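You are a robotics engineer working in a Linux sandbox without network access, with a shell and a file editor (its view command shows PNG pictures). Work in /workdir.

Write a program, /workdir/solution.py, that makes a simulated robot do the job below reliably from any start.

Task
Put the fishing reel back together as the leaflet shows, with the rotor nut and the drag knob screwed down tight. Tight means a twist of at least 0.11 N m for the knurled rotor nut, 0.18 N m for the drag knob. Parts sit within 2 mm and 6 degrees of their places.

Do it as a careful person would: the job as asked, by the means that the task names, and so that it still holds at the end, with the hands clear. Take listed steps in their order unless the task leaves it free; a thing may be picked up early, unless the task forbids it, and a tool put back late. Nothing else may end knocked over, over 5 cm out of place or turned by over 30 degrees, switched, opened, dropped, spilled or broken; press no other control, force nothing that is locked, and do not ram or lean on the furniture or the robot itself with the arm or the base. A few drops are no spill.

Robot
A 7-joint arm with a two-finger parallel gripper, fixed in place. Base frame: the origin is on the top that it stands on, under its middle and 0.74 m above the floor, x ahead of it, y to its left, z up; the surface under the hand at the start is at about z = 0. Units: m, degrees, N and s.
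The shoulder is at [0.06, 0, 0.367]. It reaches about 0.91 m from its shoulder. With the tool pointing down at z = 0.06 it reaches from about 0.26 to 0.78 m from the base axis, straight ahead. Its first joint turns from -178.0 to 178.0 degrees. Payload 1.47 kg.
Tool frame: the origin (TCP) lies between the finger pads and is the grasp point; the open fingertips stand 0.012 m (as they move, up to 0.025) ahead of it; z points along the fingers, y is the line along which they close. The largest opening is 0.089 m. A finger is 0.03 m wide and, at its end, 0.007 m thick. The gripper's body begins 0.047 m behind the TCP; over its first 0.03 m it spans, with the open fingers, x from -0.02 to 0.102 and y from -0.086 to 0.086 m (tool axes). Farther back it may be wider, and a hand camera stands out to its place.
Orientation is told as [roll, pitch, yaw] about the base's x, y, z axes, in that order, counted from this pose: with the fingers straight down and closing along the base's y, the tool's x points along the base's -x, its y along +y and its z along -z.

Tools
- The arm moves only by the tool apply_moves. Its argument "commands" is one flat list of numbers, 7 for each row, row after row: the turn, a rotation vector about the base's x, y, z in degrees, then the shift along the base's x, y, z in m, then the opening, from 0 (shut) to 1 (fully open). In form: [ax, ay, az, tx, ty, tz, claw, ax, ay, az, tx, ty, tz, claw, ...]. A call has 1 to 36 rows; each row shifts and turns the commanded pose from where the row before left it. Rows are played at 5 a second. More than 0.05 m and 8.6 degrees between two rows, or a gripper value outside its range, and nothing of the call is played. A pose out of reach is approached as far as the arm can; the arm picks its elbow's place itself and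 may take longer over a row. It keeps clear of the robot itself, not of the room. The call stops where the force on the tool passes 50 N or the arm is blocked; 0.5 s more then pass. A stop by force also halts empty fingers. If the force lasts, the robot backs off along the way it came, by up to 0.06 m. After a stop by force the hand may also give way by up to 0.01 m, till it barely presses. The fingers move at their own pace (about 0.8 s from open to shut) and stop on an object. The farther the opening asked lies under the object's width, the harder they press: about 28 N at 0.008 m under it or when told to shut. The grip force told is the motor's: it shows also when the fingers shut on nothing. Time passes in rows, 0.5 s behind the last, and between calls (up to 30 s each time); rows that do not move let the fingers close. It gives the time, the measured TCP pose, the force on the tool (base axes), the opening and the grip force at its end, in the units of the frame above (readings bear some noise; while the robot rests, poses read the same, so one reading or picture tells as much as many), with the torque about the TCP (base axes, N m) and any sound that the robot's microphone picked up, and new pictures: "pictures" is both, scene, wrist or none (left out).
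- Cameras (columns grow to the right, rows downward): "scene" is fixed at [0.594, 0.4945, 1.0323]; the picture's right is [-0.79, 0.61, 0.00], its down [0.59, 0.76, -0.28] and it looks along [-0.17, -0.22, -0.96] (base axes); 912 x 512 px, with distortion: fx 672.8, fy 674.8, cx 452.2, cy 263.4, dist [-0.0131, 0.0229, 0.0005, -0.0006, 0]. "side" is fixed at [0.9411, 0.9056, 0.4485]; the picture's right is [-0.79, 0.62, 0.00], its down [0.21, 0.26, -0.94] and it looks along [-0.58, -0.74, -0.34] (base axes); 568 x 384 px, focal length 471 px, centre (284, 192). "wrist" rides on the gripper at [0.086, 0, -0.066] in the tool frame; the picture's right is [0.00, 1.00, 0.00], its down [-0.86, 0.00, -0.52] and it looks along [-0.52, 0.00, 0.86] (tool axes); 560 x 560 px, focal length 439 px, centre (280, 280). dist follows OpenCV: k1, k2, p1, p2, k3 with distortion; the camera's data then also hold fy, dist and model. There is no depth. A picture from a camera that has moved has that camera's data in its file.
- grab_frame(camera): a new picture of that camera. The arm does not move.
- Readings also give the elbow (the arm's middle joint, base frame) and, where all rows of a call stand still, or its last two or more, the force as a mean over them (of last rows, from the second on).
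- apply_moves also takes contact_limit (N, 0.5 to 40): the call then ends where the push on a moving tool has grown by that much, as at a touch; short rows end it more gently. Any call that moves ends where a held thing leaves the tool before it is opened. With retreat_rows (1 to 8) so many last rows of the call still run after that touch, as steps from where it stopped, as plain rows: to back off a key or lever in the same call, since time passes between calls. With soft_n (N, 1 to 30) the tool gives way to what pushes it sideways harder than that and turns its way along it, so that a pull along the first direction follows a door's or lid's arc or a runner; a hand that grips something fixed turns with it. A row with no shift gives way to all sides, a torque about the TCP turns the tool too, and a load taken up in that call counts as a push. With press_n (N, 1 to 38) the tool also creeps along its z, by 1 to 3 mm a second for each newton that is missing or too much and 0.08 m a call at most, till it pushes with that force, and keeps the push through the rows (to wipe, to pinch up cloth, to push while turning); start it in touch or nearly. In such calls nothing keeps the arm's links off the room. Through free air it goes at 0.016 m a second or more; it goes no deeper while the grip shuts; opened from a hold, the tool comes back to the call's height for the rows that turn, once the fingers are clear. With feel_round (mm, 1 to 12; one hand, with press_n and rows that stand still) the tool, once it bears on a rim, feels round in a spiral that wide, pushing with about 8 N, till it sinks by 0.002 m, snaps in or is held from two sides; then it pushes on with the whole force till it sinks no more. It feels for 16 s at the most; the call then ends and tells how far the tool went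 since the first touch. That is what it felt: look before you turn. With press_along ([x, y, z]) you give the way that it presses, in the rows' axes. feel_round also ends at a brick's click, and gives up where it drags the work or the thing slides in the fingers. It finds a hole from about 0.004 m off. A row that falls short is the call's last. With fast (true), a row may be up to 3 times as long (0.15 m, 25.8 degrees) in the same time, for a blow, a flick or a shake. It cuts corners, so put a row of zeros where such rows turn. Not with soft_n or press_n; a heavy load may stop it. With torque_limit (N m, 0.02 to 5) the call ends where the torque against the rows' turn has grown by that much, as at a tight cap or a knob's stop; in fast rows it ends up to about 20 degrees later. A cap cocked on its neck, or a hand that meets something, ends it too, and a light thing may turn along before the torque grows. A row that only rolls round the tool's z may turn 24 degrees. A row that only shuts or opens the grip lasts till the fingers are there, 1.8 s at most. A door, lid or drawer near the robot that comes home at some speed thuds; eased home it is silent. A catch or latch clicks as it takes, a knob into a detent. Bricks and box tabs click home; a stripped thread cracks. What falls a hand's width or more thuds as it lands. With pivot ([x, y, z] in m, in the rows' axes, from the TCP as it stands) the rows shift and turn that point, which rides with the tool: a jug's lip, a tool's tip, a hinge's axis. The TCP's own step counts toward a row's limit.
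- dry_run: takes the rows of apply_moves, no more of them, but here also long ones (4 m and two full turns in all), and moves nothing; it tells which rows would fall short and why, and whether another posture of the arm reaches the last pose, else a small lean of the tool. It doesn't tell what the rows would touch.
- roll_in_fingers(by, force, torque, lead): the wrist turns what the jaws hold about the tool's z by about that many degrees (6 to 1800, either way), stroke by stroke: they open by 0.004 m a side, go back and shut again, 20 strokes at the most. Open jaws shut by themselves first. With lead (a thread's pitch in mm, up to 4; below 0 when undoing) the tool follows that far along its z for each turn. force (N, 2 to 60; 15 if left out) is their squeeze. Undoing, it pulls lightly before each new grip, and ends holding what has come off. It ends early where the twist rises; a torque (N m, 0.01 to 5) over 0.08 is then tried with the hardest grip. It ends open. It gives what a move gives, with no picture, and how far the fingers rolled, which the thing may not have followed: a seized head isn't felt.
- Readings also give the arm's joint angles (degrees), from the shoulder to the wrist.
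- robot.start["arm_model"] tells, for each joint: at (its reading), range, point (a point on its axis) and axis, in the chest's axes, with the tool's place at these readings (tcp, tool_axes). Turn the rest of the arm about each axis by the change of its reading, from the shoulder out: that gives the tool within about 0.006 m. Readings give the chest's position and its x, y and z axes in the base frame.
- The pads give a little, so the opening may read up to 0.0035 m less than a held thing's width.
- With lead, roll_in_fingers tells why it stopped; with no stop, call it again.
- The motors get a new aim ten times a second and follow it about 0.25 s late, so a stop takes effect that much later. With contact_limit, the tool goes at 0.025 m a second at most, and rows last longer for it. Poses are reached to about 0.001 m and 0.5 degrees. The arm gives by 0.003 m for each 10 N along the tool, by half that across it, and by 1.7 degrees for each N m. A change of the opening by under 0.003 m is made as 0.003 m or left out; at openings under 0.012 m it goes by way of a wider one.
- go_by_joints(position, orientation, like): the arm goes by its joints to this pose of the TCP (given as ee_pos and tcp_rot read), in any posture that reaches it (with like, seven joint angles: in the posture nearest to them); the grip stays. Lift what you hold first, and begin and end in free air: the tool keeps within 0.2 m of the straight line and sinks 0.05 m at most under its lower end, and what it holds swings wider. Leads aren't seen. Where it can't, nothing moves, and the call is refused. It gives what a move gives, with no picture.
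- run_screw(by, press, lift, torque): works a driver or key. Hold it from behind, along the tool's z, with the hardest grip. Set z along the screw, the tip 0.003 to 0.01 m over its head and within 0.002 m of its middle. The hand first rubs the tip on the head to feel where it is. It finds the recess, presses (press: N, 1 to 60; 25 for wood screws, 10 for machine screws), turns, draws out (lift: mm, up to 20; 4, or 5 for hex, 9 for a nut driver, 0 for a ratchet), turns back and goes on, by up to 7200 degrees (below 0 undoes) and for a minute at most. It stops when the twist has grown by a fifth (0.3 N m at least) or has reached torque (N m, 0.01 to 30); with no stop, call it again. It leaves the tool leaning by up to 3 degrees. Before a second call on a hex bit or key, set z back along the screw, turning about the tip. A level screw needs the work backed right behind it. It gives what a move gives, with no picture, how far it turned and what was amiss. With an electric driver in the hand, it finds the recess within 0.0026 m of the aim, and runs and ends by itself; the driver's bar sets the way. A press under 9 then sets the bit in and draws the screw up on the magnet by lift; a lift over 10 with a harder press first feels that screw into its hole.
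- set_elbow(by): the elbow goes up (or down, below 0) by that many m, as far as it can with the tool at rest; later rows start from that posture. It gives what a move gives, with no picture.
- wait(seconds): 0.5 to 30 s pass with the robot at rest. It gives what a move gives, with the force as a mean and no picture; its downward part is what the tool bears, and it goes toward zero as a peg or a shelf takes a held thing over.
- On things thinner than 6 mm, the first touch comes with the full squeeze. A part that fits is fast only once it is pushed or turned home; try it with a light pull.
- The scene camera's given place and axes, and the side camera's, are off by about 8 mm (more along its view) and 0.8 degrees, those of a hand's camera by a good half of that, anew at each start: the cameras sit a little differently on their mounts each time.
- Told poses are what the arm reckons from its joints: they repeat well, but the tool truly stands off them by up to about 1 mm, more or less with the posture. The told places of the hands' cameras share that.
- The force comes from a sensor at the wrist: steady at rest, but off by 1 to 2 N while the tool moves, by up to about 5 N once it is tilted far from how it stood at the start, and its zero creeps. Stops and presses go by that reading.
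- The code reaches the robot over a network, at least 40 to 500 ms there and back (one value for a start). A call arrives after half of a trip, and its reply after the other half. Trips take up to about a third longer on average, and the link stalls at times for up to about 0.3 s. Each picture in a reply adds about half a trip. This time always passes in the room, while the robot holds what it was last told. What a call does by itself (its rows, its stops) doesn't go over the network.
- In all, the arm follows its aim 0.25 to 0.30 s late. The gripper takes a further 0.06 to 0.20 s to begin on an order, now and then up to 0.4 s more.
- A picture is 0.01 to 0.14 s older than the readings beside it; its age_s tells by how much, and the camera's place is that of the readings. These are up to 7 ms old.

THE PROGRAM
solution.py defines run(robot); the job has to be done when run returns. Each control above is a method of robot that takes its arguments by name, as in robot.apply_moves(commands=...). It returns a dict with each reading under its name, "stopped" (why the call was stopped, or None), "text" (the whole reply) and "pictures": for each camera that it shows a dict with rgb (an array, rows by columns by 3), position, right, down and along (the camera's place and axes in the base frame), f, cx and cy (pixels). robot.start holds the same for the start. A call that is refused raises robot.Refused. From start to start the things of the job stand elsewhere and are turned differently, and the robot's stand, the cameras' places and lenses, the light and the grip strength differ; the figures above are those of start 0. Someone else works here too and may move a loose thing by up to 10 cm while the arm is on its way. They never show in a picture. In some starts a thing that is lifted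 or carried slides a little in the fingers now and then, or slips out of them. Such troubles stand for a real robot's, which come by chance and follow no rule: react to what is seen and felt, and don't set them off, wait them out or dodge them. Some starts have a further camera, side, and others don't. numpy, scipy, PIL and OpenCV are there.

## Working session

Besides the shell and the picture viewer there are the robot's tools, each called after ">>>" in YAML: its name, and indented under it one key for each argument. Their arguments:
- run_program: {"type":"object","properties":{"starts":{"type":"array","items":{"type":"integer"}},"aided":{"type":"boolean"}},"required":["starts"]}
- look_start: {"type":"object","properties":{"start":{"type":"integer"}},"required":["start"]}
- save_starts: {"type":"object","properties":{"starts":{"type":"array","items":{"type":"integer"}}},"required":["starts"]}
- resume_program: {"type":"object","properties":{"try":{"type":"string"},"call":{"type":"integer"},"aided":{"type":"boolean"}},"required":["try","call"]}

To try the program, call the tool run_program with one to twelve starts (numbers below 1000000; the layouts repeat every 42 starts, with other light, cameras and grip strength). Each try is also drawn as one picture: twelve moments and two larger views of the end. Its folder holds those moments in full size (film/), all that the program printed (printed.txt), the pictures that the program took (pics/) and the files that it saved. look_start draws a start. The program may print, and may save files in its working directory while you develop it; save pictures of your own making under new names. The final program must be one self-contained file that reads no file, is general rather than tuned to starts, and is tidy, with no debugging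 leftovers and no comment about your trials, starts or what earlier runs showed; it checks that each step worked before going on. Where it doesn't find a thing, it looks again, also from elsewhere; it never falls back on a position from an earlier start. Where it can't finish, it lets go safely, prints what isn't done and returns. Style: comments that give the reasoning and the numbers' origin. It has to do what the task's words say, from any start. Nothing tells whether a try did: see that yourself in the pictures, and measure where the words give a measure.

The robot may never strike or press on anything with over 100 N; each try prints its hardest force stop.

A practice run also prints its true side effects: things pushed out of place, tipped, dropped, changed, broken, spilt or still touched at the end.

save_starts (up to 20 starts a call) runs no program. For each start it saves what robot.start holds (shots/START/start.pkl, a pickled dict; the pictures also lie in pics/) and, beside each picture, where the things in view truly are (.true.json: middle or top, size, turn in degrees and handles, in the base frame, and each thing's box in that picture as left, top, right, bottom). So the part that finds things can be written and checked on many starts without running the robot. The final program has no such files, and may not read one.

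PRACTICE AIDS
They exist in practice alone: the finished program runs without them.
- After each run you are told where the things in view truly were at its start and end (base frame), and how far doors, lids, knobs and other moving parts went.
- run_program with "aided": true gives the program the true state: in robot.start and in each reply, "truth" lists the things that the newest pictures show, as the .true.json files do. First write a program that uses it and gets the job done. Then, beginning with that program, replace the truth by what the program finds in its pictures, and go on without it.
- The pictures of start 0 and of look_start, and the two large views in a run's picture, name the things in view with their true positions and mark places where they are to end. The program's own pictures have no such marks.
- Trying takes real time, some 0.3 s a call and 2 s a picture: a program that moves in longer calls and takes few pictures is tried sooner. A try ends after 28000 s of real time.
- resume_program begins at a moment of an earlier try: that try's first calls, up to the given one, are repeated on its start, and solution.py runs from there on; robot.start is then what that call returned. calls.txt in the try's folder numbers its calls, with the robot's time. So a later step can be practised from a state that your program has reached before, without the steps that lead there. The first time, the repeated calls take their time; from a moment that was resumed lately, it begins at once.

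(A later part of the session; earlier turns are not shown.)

View /workdir/dev/sheet0.png

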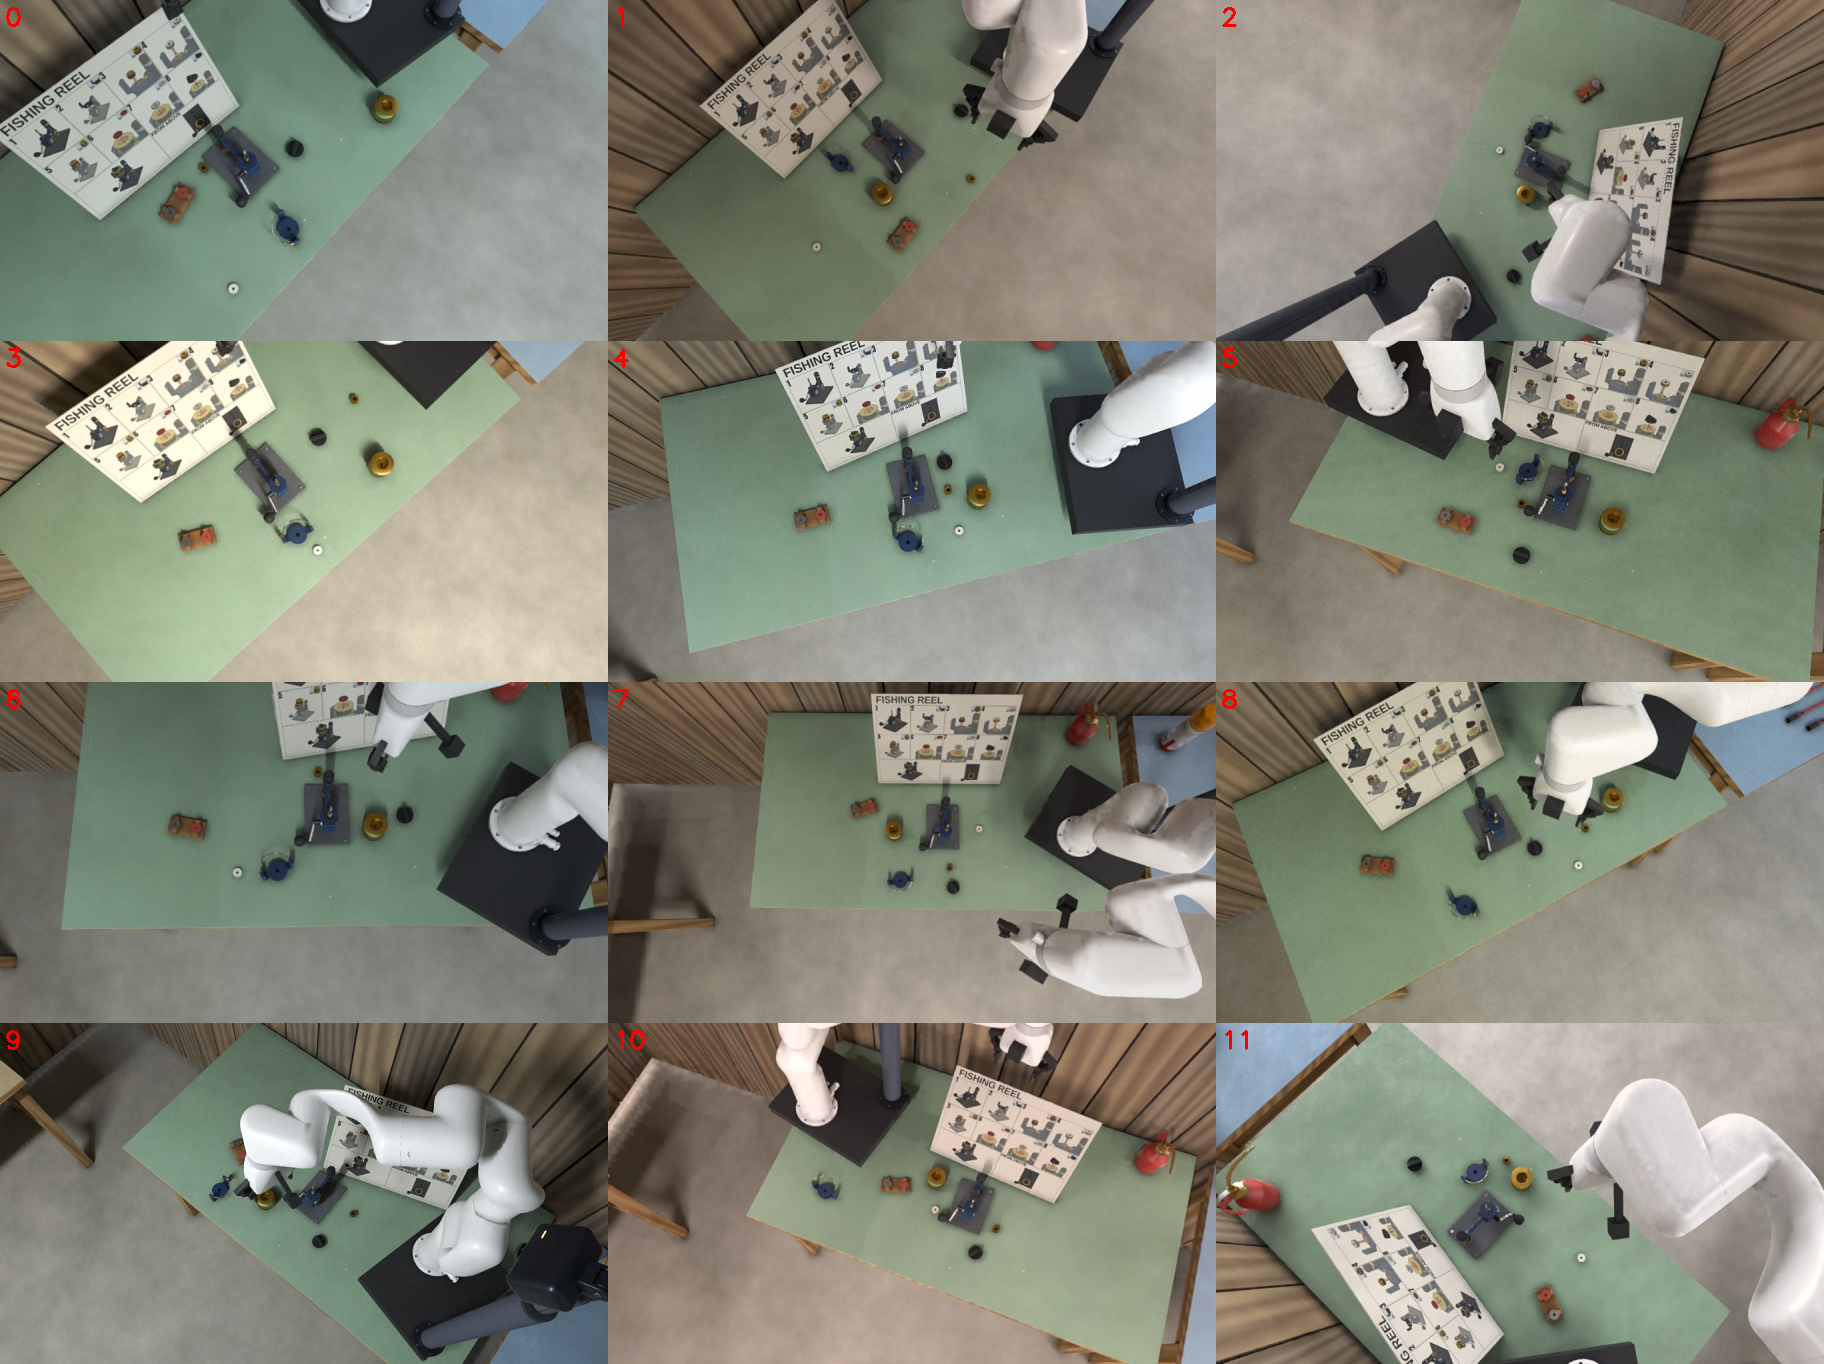

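View /workdir/dev/sheet12.png

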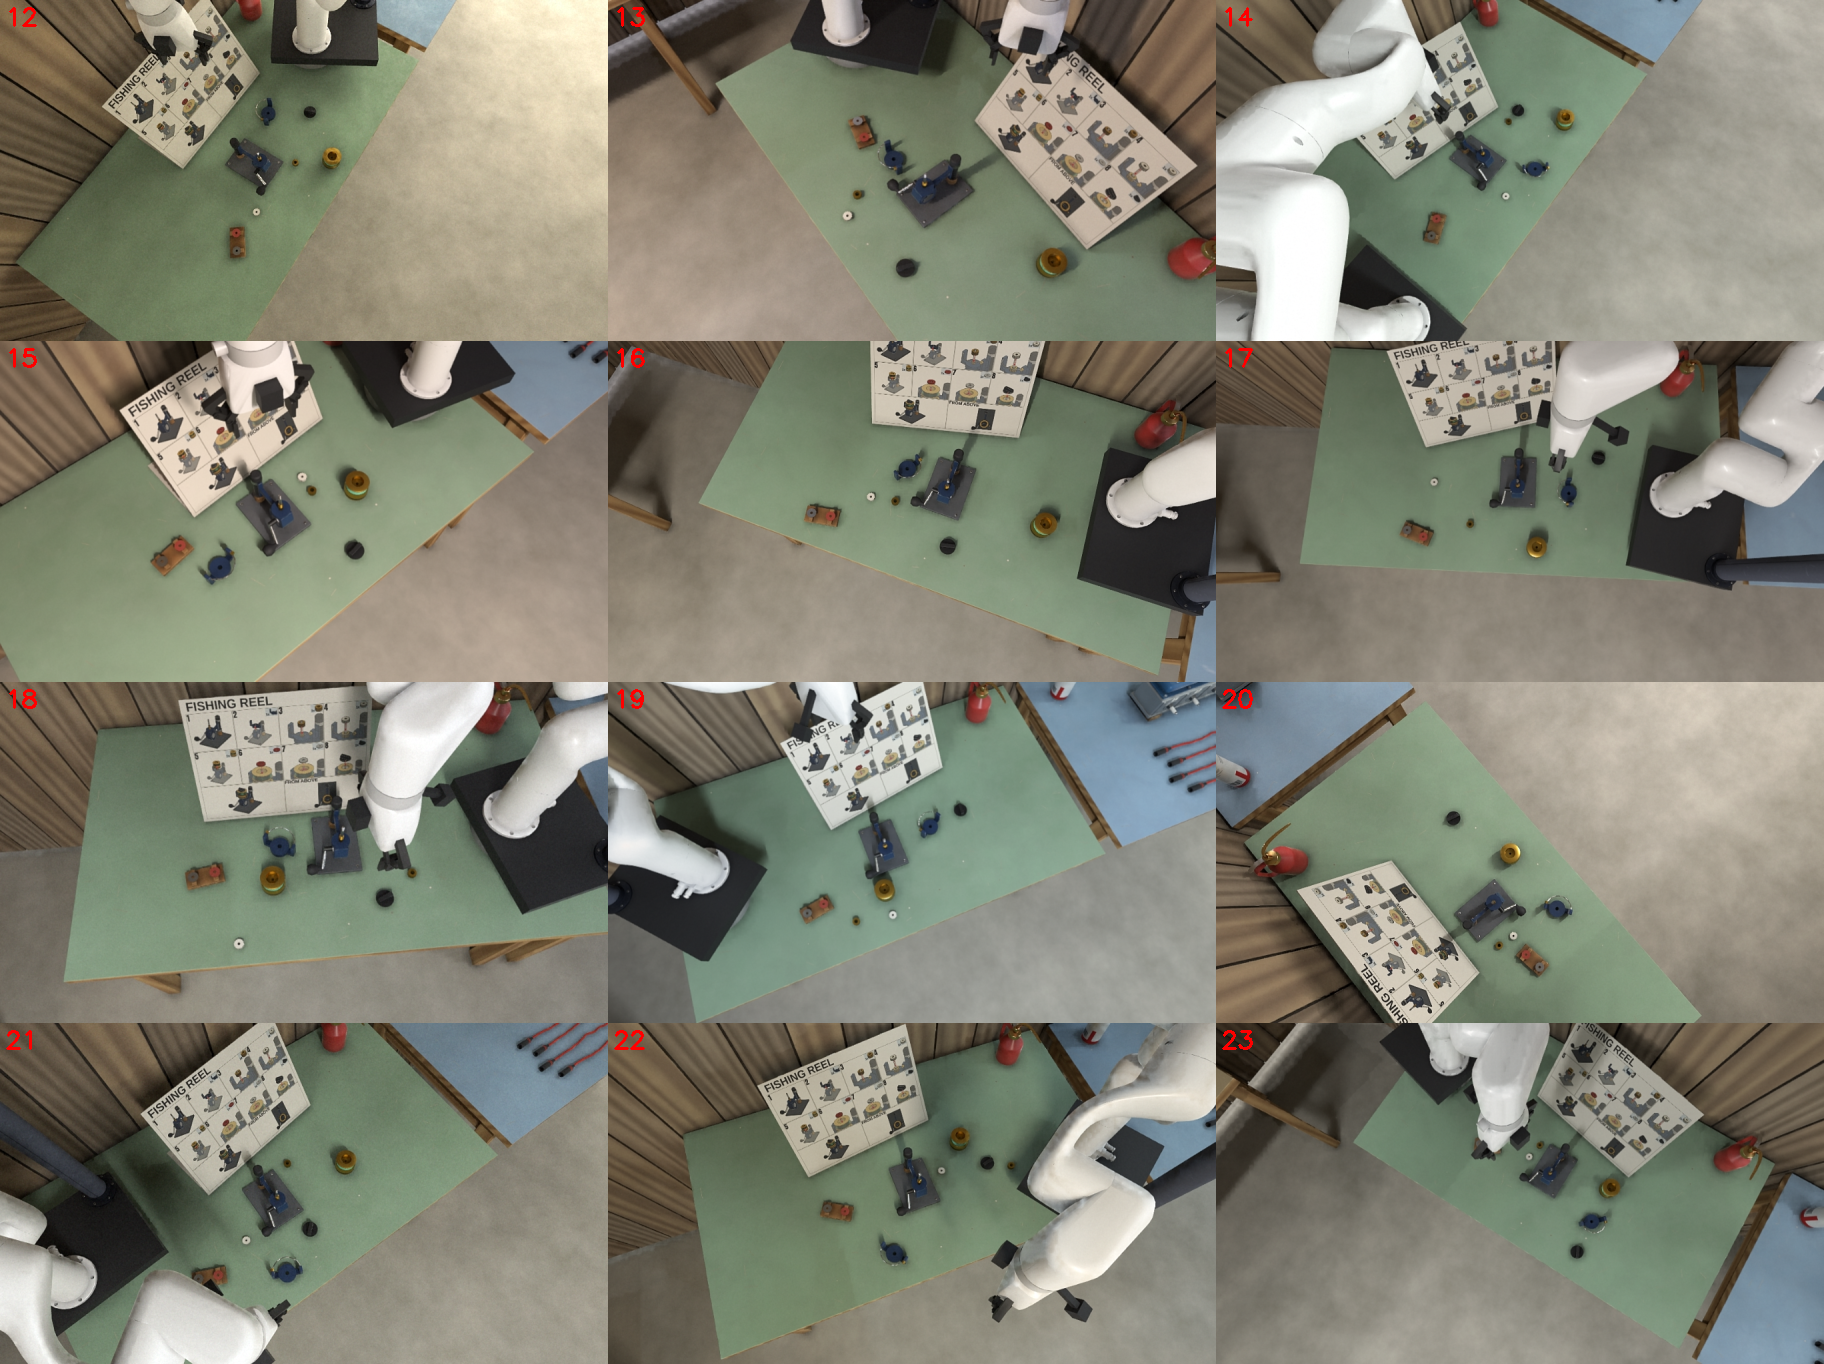

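```bash
cd /workdir && cat > dev/base.py <<'E'
import numpy as np, cv2, pickle
from scipy.spatial.transform import Rotation as Rot
R0 = np.diag([-1.0, 1.0, -1.0])
def rot_of(rpy): return Rot.from_euler('xyz', rpy, degrees=True).as_matrix() @ R0
def rpy_of(R): return Rot.from_matrix(R @ R0.T).as_euler('xyz', degrees=True)
class Arm:
    def __init__(s, robot):
        s.r = robot; s.last = robot.start
        s.p = np.array(robot.start['ee_pos'], float); s.R = rot_of(robot.start['tcp_rot']); s.g = 1.0
    def rows(s, p, R, g=None, step=0.04, turn=8.0, p0=None, Rs=None):
        p0 = s.p if p0 is None else p0; Rs = s.R if Rs is None else Rs
        g = s.g if g is None else g
        dp = np.array(p) - p0; rv = Rot.from_matrix(R @ Rs.T).as_rotvec(degrees=True)
        n = max(1, int(np.ceil(max(np.linalg.norm(dp)/step, np.linalg.norm(rv)/turn))))
        return [list(rv/n) + list(dp/n) + [g] for _ in range(n)]
    def go(s, p, R=None, g=None, step=0.04, turn=8.0, pics=None, hold=0, **kw):
        R = s.R if R is None else R
        rows = s.rows(p, R, g, step, turn)
        if g is not None: s.g = g
        rows += [[0]*6+[s.g]]*hold
        for i in range(0, len(rows), 36):
            k = dict(kw)
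            if pics and i+36 >= len(rows): k['pictures'] = pics
            s.last = s.r.apply_moves(commands=[float(x) for r in rows[i:i+36] for x in r], **k)
            if s.last['stopped']: print('STOP', s.last['stopped']); break
        s.p = np.array(p, float); s.R = R
        e = np.array(s.last['ee_pos']) - s.p
        if s.last['stopped'] or np.linalg.norm(e) > 0.003:
            print('off', e.round(4), s.last['text']); s.p = np.array(s.last['ee_pos']); s.R = rot_of(s.last['tcp_rot'])
        return s.last
CAM = np.array([0.086, 0, -0.066]); AL = np.array([-0.517, 0, 0.856])
def look_pose(target, dist, rpy):
    R = rot_of(rpy)
    return np.array(target) - R @ (CAM + AL*dist), R
E
cat > dev/e1.py <<'E'
def run(robot):
    a = Arm(robot)
    print(robot.start.get('truth'))
    # leaflet
    a.go([0.45,0.15,0.36])
    p,R = look_pose([0.627,-0.05,0.133],0.36,[0,-15,-85]); print(p)
    a.go(p,R,pics='wrist',hold=2); print(a.last['text'])
    for x in (0.53,0.63,0.73):
      for z,y in ((0.19,-0.07),(0.10,-0.01)):
        p,R = look_pose([x,y,z],0.24,[0,-15,-85]); 
        a.go(p,R,pics='wrist',hold=2)
    a.go([0.5,0.2,0.3],rot_of([0,0,0]))
    for t,d in (([0.507,0.344,0.02],0.2),([0.675,0.376,0.004],0.17),([0.667,0.142,0.02],0.18),([0.37,0.2,0.01],0.18),([0.138,0.258,0.03],0.2)):
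        yaw = 0 if t[0]>0.2 else 60
        p,R = look_pose(t,d,[0,0,yaw]); 
        a.go([p[0],p[1],0.3],R); a.go(p,R,pics='wrist',hold=2); a.go([p[0],p[1],0.3],R)
    p,R = look_pose([0.49,0.17,0.09],0.25,[0,0,0]); 
    a.go([p[0],p[1],0.3],R); a.go(p,R,pics='both',hold=2)
    print(a.last)
E
cat dev/base.py dev/e1.py > solution.py
```

```text
(no output)
```

>>> run_program:
  starts: [0]
  aided: true

```text
start 0: the program ran to its end; ended at 39 s after 26 calls; force stops 0; side effects: none; picture: runs/005_start0/film.png
truly, at the start (base frame, m): reel rotor middle [0.507, 0.344, 0.021], turned 81.0 degrees; click gear middle [0.675, 0.376, 0.004], turned 101.0 degrees; reel spool middle [0.138, 0.258, 0.023], turned -60.0 degrees; fiber drag washer middle [0.642, 0.132, 0.02], turned -156.0 degrees; steel drag washer middle [0.69, 0.153, 0.02], turned -156.0 degrees; knurled rotor nut middle [0.57, 0.108, 0.006], turned -123.0 degrees; drag knob middle [0.37, 0.201, 0.011], turned 40.0 degrees; leaflet middle [0.627, -0.05, 0.133], turned -175.0 degrees
truly, at the end (base frame, m): reel rotor middle [0.507, 0.344, 0.021], turned 81.0 degrees; click gear middle [0.675, 0.376, 0.004], turned 101.0 degrees; reel spool middle [0.138, 0.258, 0.023], turned -60.0 degrees; fiber drag washer middle [0.642, 0.132, 0.02], turned -156.0 degrees; steel drag washer middle [0.69, 0.153, 0.02], turned -156.0 degrees; knurled rotor nut middle [0.57, 0.108, 0.006], turned -123.0 degrees; drag knob middle [0.37, 0.201, 0.011], turned 40.0 degrees; leaflet middle [0.627, -0.05, 0.133], turned -175.0 degrees; washer rest middle [0.666, 0.142, 0.009], turned -156.0 degrees
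0.9609]), 'f': 672.8, 'cx': 452.2, 'cy': 263.4, 'fy': 674.8, 'dist': array([-0.0131,  0.0229,  0.0005, -0.0006,  0.    ]), 'model': 'radial', 'age_s': 0.099, 'rgb': array([[[123, 112,  91],
        [123, 113,  93],
        [122, 110,  92],
        ...,
        [150, 158, 159],
        [150, 158, 158],
        [147, 156, 156]],

       [[124, 114,  92],
        [124, 114,  94],
        [124, 112,  94],
        ...,
        [149, 158, 158],
        [151, 158, 158],
        [149, 157, 158]],

       [[126, 117,  95],
        [125, 114,  94],
        [124, 113,  93],
        ...,
        [151, 160, 160],
        [151, 159, 160],
        [148, 157, 157]],

       ...,

       [[107, 134, 116],
        [106, 132, 114],
        [107, 133, 114],
        ...,
        [156, 163, 157],
        [154, 161, 156],
        [153, 159, 154]],

       [[108, 133, 116],
        [108, 134, 116],
        [106, 133, 114],
        ...,
        [156, 161, 156],
        [154, 160, 156],
        [155, 160, 157]],

       [[100, 126, 109],
        [105, 133, 114],
        [105, 132, 113],
        ...,
        [155, 161, 156],
        [154, 161, 156],
        [154, 161, 157]]], shape=(512, 912, 3), dtype=uint8)}, 'wrist': {'position': array([0.3607, 0.1699, 0.3033]), 'right': array([0.0014, 1.    , 0.0019]), 'down': array([ 0.8547, -0.0022,  0.5191]), 'along': array([ 5.191e-01,  8.000e-04, -8.547e-01]), 'f': 438.8, 'cx': 280.0, 'cy': 280.0, 'age_s': 0.043, 'rgb': array([[[100, 122, 101],
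        [ 98, 118,  97],
        [ 97, 118,  96],
        ...,
        [145, 167, 143],
        [140, 162, 136],
        [142, 161, 136]],

       [[103, 120, 103],
        [ 98, 117,  97],
        [ 97, 117,  96],
        ...,
        [144, 163, 140],
        [141, 159, 137],
        [142, 161, 139]],

       [[103, 119, 101],
        [ 99, 118,  98],
        [ 99, 121,  98],
        ...,
        [144, 163, 140],
        [144, 162, 138],
        [142, 162, 138]],

       ...,

       [[ 29,  32,  31],
        [ 25,  29,  25],
        [ 26,  30,  26],
        ...,
        [ 17,  13,  14],
        [ 16,  13,  13],
        [ 14,  12,  12]],

       [[ 29,  31,  30],
        [ 28,  34,  29],
        [ 27,  32,  25],
        ...,
        [ 12,  10,  11],
        [ 12,  11,  10],
        [ 16,  15,  15]],

       [[ 31,  32,  28],
        [ 25,  27,  24],
        [ 23,  27,  23],
        ...,
        [ 13,  11,   9],
        [ 13,  13,   9],
        [ 19,  21,  17]]], shape=(560, 560, 3), dtype=uint8)}}}
```

```bash
cd /workdir && ls runs/005_start0 runs/005_start0/pics runs/005_start0/film; cat runs/005_start0/calls.txt | cut -c1-200; head -c 3500 runs/005_start0/printed.txt
```

```text
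runs/005_start0:
calls.txt
film
film.png
pics
printed.txt
solution.py

runs/005_start0/film:
00_0s.png
01_6s.png
02_6s.png
03_12s.png
04_17s.png
05_23s.png
06_23s.png
07_29s.png
08_34s.png
09_39s.png
10_39s.png
11_39s.png

runs/005_start0/pics:
000_scene.json
000_scene.png
000_side.json
000_side.png
000_wrist.json
000_wrist.png
002_wrist.json
002_wrist.png
003_wrist.json
003_wrist.png
004_wrist.json
004_wrist.png
006_wrist.json
006_wrist.png
007_wrist.json
007_wrist.png
008_wrist.json
008_wrist.png
009_wrist.json
009_wrist.png
013_wrist.json
013_wrist.png
017_wrist.json
017_wrist.png
020_wrist.json
020_wrist.png
024_wrist.json
024_wrist.png
028_wrist.json
028_wrist.png
032_scene.json
032_scene.png
032_wrist.json
032_wrist.png
1 1.9 s apply_moves
2 3.7 s apply_moves
3 4.8 s apply_moves
4 5.8 s apply_moves
5 6.8 s apply_moves
6 7.9 s apply_moves
7 8.9 s apply_moves
8 10.0 s apply_moves
9 11.6 s apply_moves
10 13.6 s apply_moves
11 14.6 s apply_moves
12 15.6 s apply_moves
13 16.7 s apply_moves
14 17.6 s apply_moves
15 18.7 s apply_moves
16 20.8 s apply_moves
17 23.0 s apply_moves
18 24.8 s apply_moves
19 27.2 s apply_moves
20 28.9 s apply_moves
21 30.9 s apply_moves
22 33.0 s apply_moves
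23 33.9 s apply_moves
24 35.0 s apply_moves
25 37.1 s apply_moves
26 38.7 s apply_moves
[{'name': 'reel rotor', 'centre': [0.507, 0.344, 0.021], 'size': [0.082, 0.062, 0.043], 'yaw': 81.0, 'tilt': 0, 'foot_top_z': [0.0, 0.043]}, {'name': 'click gear', 'centre': [0.675, 0.376, 0.004], 'size': [0.022, 0.022, 0.008], 'yaw': 101.0, 'tilt': 0, 'foot_top_z': [0.0, 0.008]}, {'name': 'reel spool', 'centre': [0.138, 0.258, 0.023], 'size': [0.058, 0.058, 0.045], 'yaw': -60.0, 'tilt': 0, 'foot_top_z': [0.0, 0.045]}, {'name': 'fiber drag washer', 'centre': [0.642, 0.132, 0.02], 'size': [0.025, 0.025, 0.003], 'yaw': -156.0, 'tilt': 0, 'foot_top_z': [0.018, 0.021]}, {'name': 'steel drag washer', 'centre': [0.69, 0.153, 0.02], 'size': [0.025, 0.025, 0.003], 'yaw': -156.0, 'tilt': 0, 'foot_top_z': [0.018, 0.021]}, {'name': 'knurled rotor nut', 'centre': [0.57, 0.108, 0.006], 'size': [0.021, 0.021, 0.011], 'yaw': -123.0, 'tilt': 0, 'foot_top_z': [0.0, 0.011]}, {'name': 'drag knob', 'centre': [0.37, 0.201, 0.011], 'size': [0.042, 0.042, 0.022], 'yaw': 40.0, 'tilt': 0, 'foot_top_z': [0.0, 0.022]}, {'name': 'leaflet', 'centre': [0.627, -0.05, 0.133], 'size': [0.42, 0.193, 0.265], 'yaw': -175.0, 'tilt': 0, 'foot_top_z': [0.0, 0.265]}]
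[0.61310876 0.10877761 0.34099564]
off [-0.1034  0.026   0.0115] time_s: 3.7
ee_pos: [0.5097, 0.1348, 0.3525]
tcp_rot: [-2.9, -5.3, -30.5]
force: [0.1, 0.2, 0.4]
torque: [-0.03, 0.01, 0.0]
gripper_width: 0.0889
gripper_force: 0.1
joint angles: [-109.1, -101.3, 45.8, 107.8, 84.7, 129.9, 175.2]
elbow: [0.192, 0.2659, 0.3459]
out of reach, approached as far as the arm can: row 5 (row 5: joint 7 at its end (1 is at the shoulder); short by 0.015 m and 8.0 degrees)
joints allow a turn about the tool's z of: [0.0, -360.0]
chest position: [0.0, 0.0, 0.367]
chest axes: [[1.0, 0.0, 0.0], [0.0, 1.0, 0.0], [0.0, 0.0, 1.0]]
time_s: 3.7
ee_pos: [0.5097, 0.1348, 0.3525]
tcp_rot: [-2.9, -5.3, -30.5]
force: [0.1, 0.2, 0.4]
torque: [-0.03, 0.01, 0.0]
gripper_width: 0.0889
gripper_force: 0.1
joint angles: [-109.1, -101.3, 45.8, 107.8, 84.7, 129.9, 175.2]
elbow: [0.192, 0.2659, 0.3459]
out of reach, approached as far as the arm can: row 5 (row 5: joint 7 at its end (1 is at the shoulder); short by 0.015 m and 8.0 degrees)
joints allow a turn about the tool's z of: [0.0, -360.0]
chest position: [0.0, 0.0, 0.367]
chest axes: [[1.0, 0.0, 0.0], [0.0, 1.0, 0.0], [0.0, 0.0, 1.0]]
off [-0.0142  0.1311  0.0376] time_s: 4.8
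ee_pos: [0.5094, 0.1337, 0.3524]
tcp_rot: [-2.8, -5.3, -30.9]
force: [-0.2, 0.2, 0.0]
torque: [-0.02, -0.03, 0.01]
gripper_width: 0.0889
gripper_force: 0.1
joint angles: [-113.1, -104.9, 41.5, 107.8, 88.4, 134.7, 175.2]
elbow: [0.2071, 0.2559, 0.3301]
out of reach, approached as far as the arm can: row 1 (row 1: joint 7 at its end (1 is at the shoulder); short by 0.019 m and 7.0 degrees)
joints allow a turn about the tool's z of: [0.0, -350.0]
chest position: [0.0, 0.0, 0.367]
chest axes: [[1.0, 0.0, 0.0], [0.0, 1.0, 0.0], [0.0, 0.0, 1.0]]
off [-0.0142  0.0712  0.1277] time_s: 5.8
ee_pos: [0.5094, 0.1338, 0.3525]
tcp_rot: [-2.8, -5.2, -30.9]
force: [-0.2, 0.3, 0.2]
torque: [-0.05, -0.03, 0.02]
gripper_width: 0.0889
gripper_force: 0.1
joint angles: [-113.0, -104.8, 41.6, 107.7, 88.4, 134.7, 175.2]
elbow: [0.2071, 0.2559, 0.3301]
out of reach, approached as far as the arm can: row 1 (row 1: joint 7 at its end (1 is at the shoulder); short by 0.021 m and 8.0 degrees)
joints allow a turn about the tool's z of: [0.0, -350.0]
chest position: [0.0, 0.0, 0.367]
chest axes: [[1.0, 0.0, 0.0], [0.0, 1.0, 0.0], [0.0, 0.0, 1.0]]
off [
```

```bash
cd /workdir && cat > dev/mont.py <<'E'
import cv2, numpy as np, sys
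out=sys.argv[1]; nc=int(sys.argv[2]); sc=float(sys.argv[3]); fs=sys.argv[4:]
ims=[]
for f in fs:
    im=cv2.imread(f); im=cv2.resize(im,None,fx=sc,fy=sc,interpolation=cv2.INTER_AREA if sc<1 else cv2.INTER_CUBIC)
    cv2.putText(im,f.split('/')[-1][:-4],(5,18),0,0.6,(0,0,255),2); ims.append(im)
H=max(i.shape[0] for i in ims); W=max(i.shape[1] for i in ims)
ims=[cv2.copyMakeBorder(i,0,H-i.shape[0],0,W-i.shape[1],0) for i in ims]
while len(ims)%nc: ims.append(np.zeros_like(ims[0]))
cv2.imwrite(out,np.vstack([np.hstack(ims[i:i+nc]) for i in range(0,len(ims),nc)]))
E
P=runs/005_start0/pics; python3 dev/mont.py dev/m.png 3 1 $P/002_wrist.png $P/013_wrist.png $P/017_wrist.png $P/020_wrist.png $P/024_wrist.png $P/028_wrist.png $P/032_wrist.png $P/009_wrist.png
```

```text
(no output)
```

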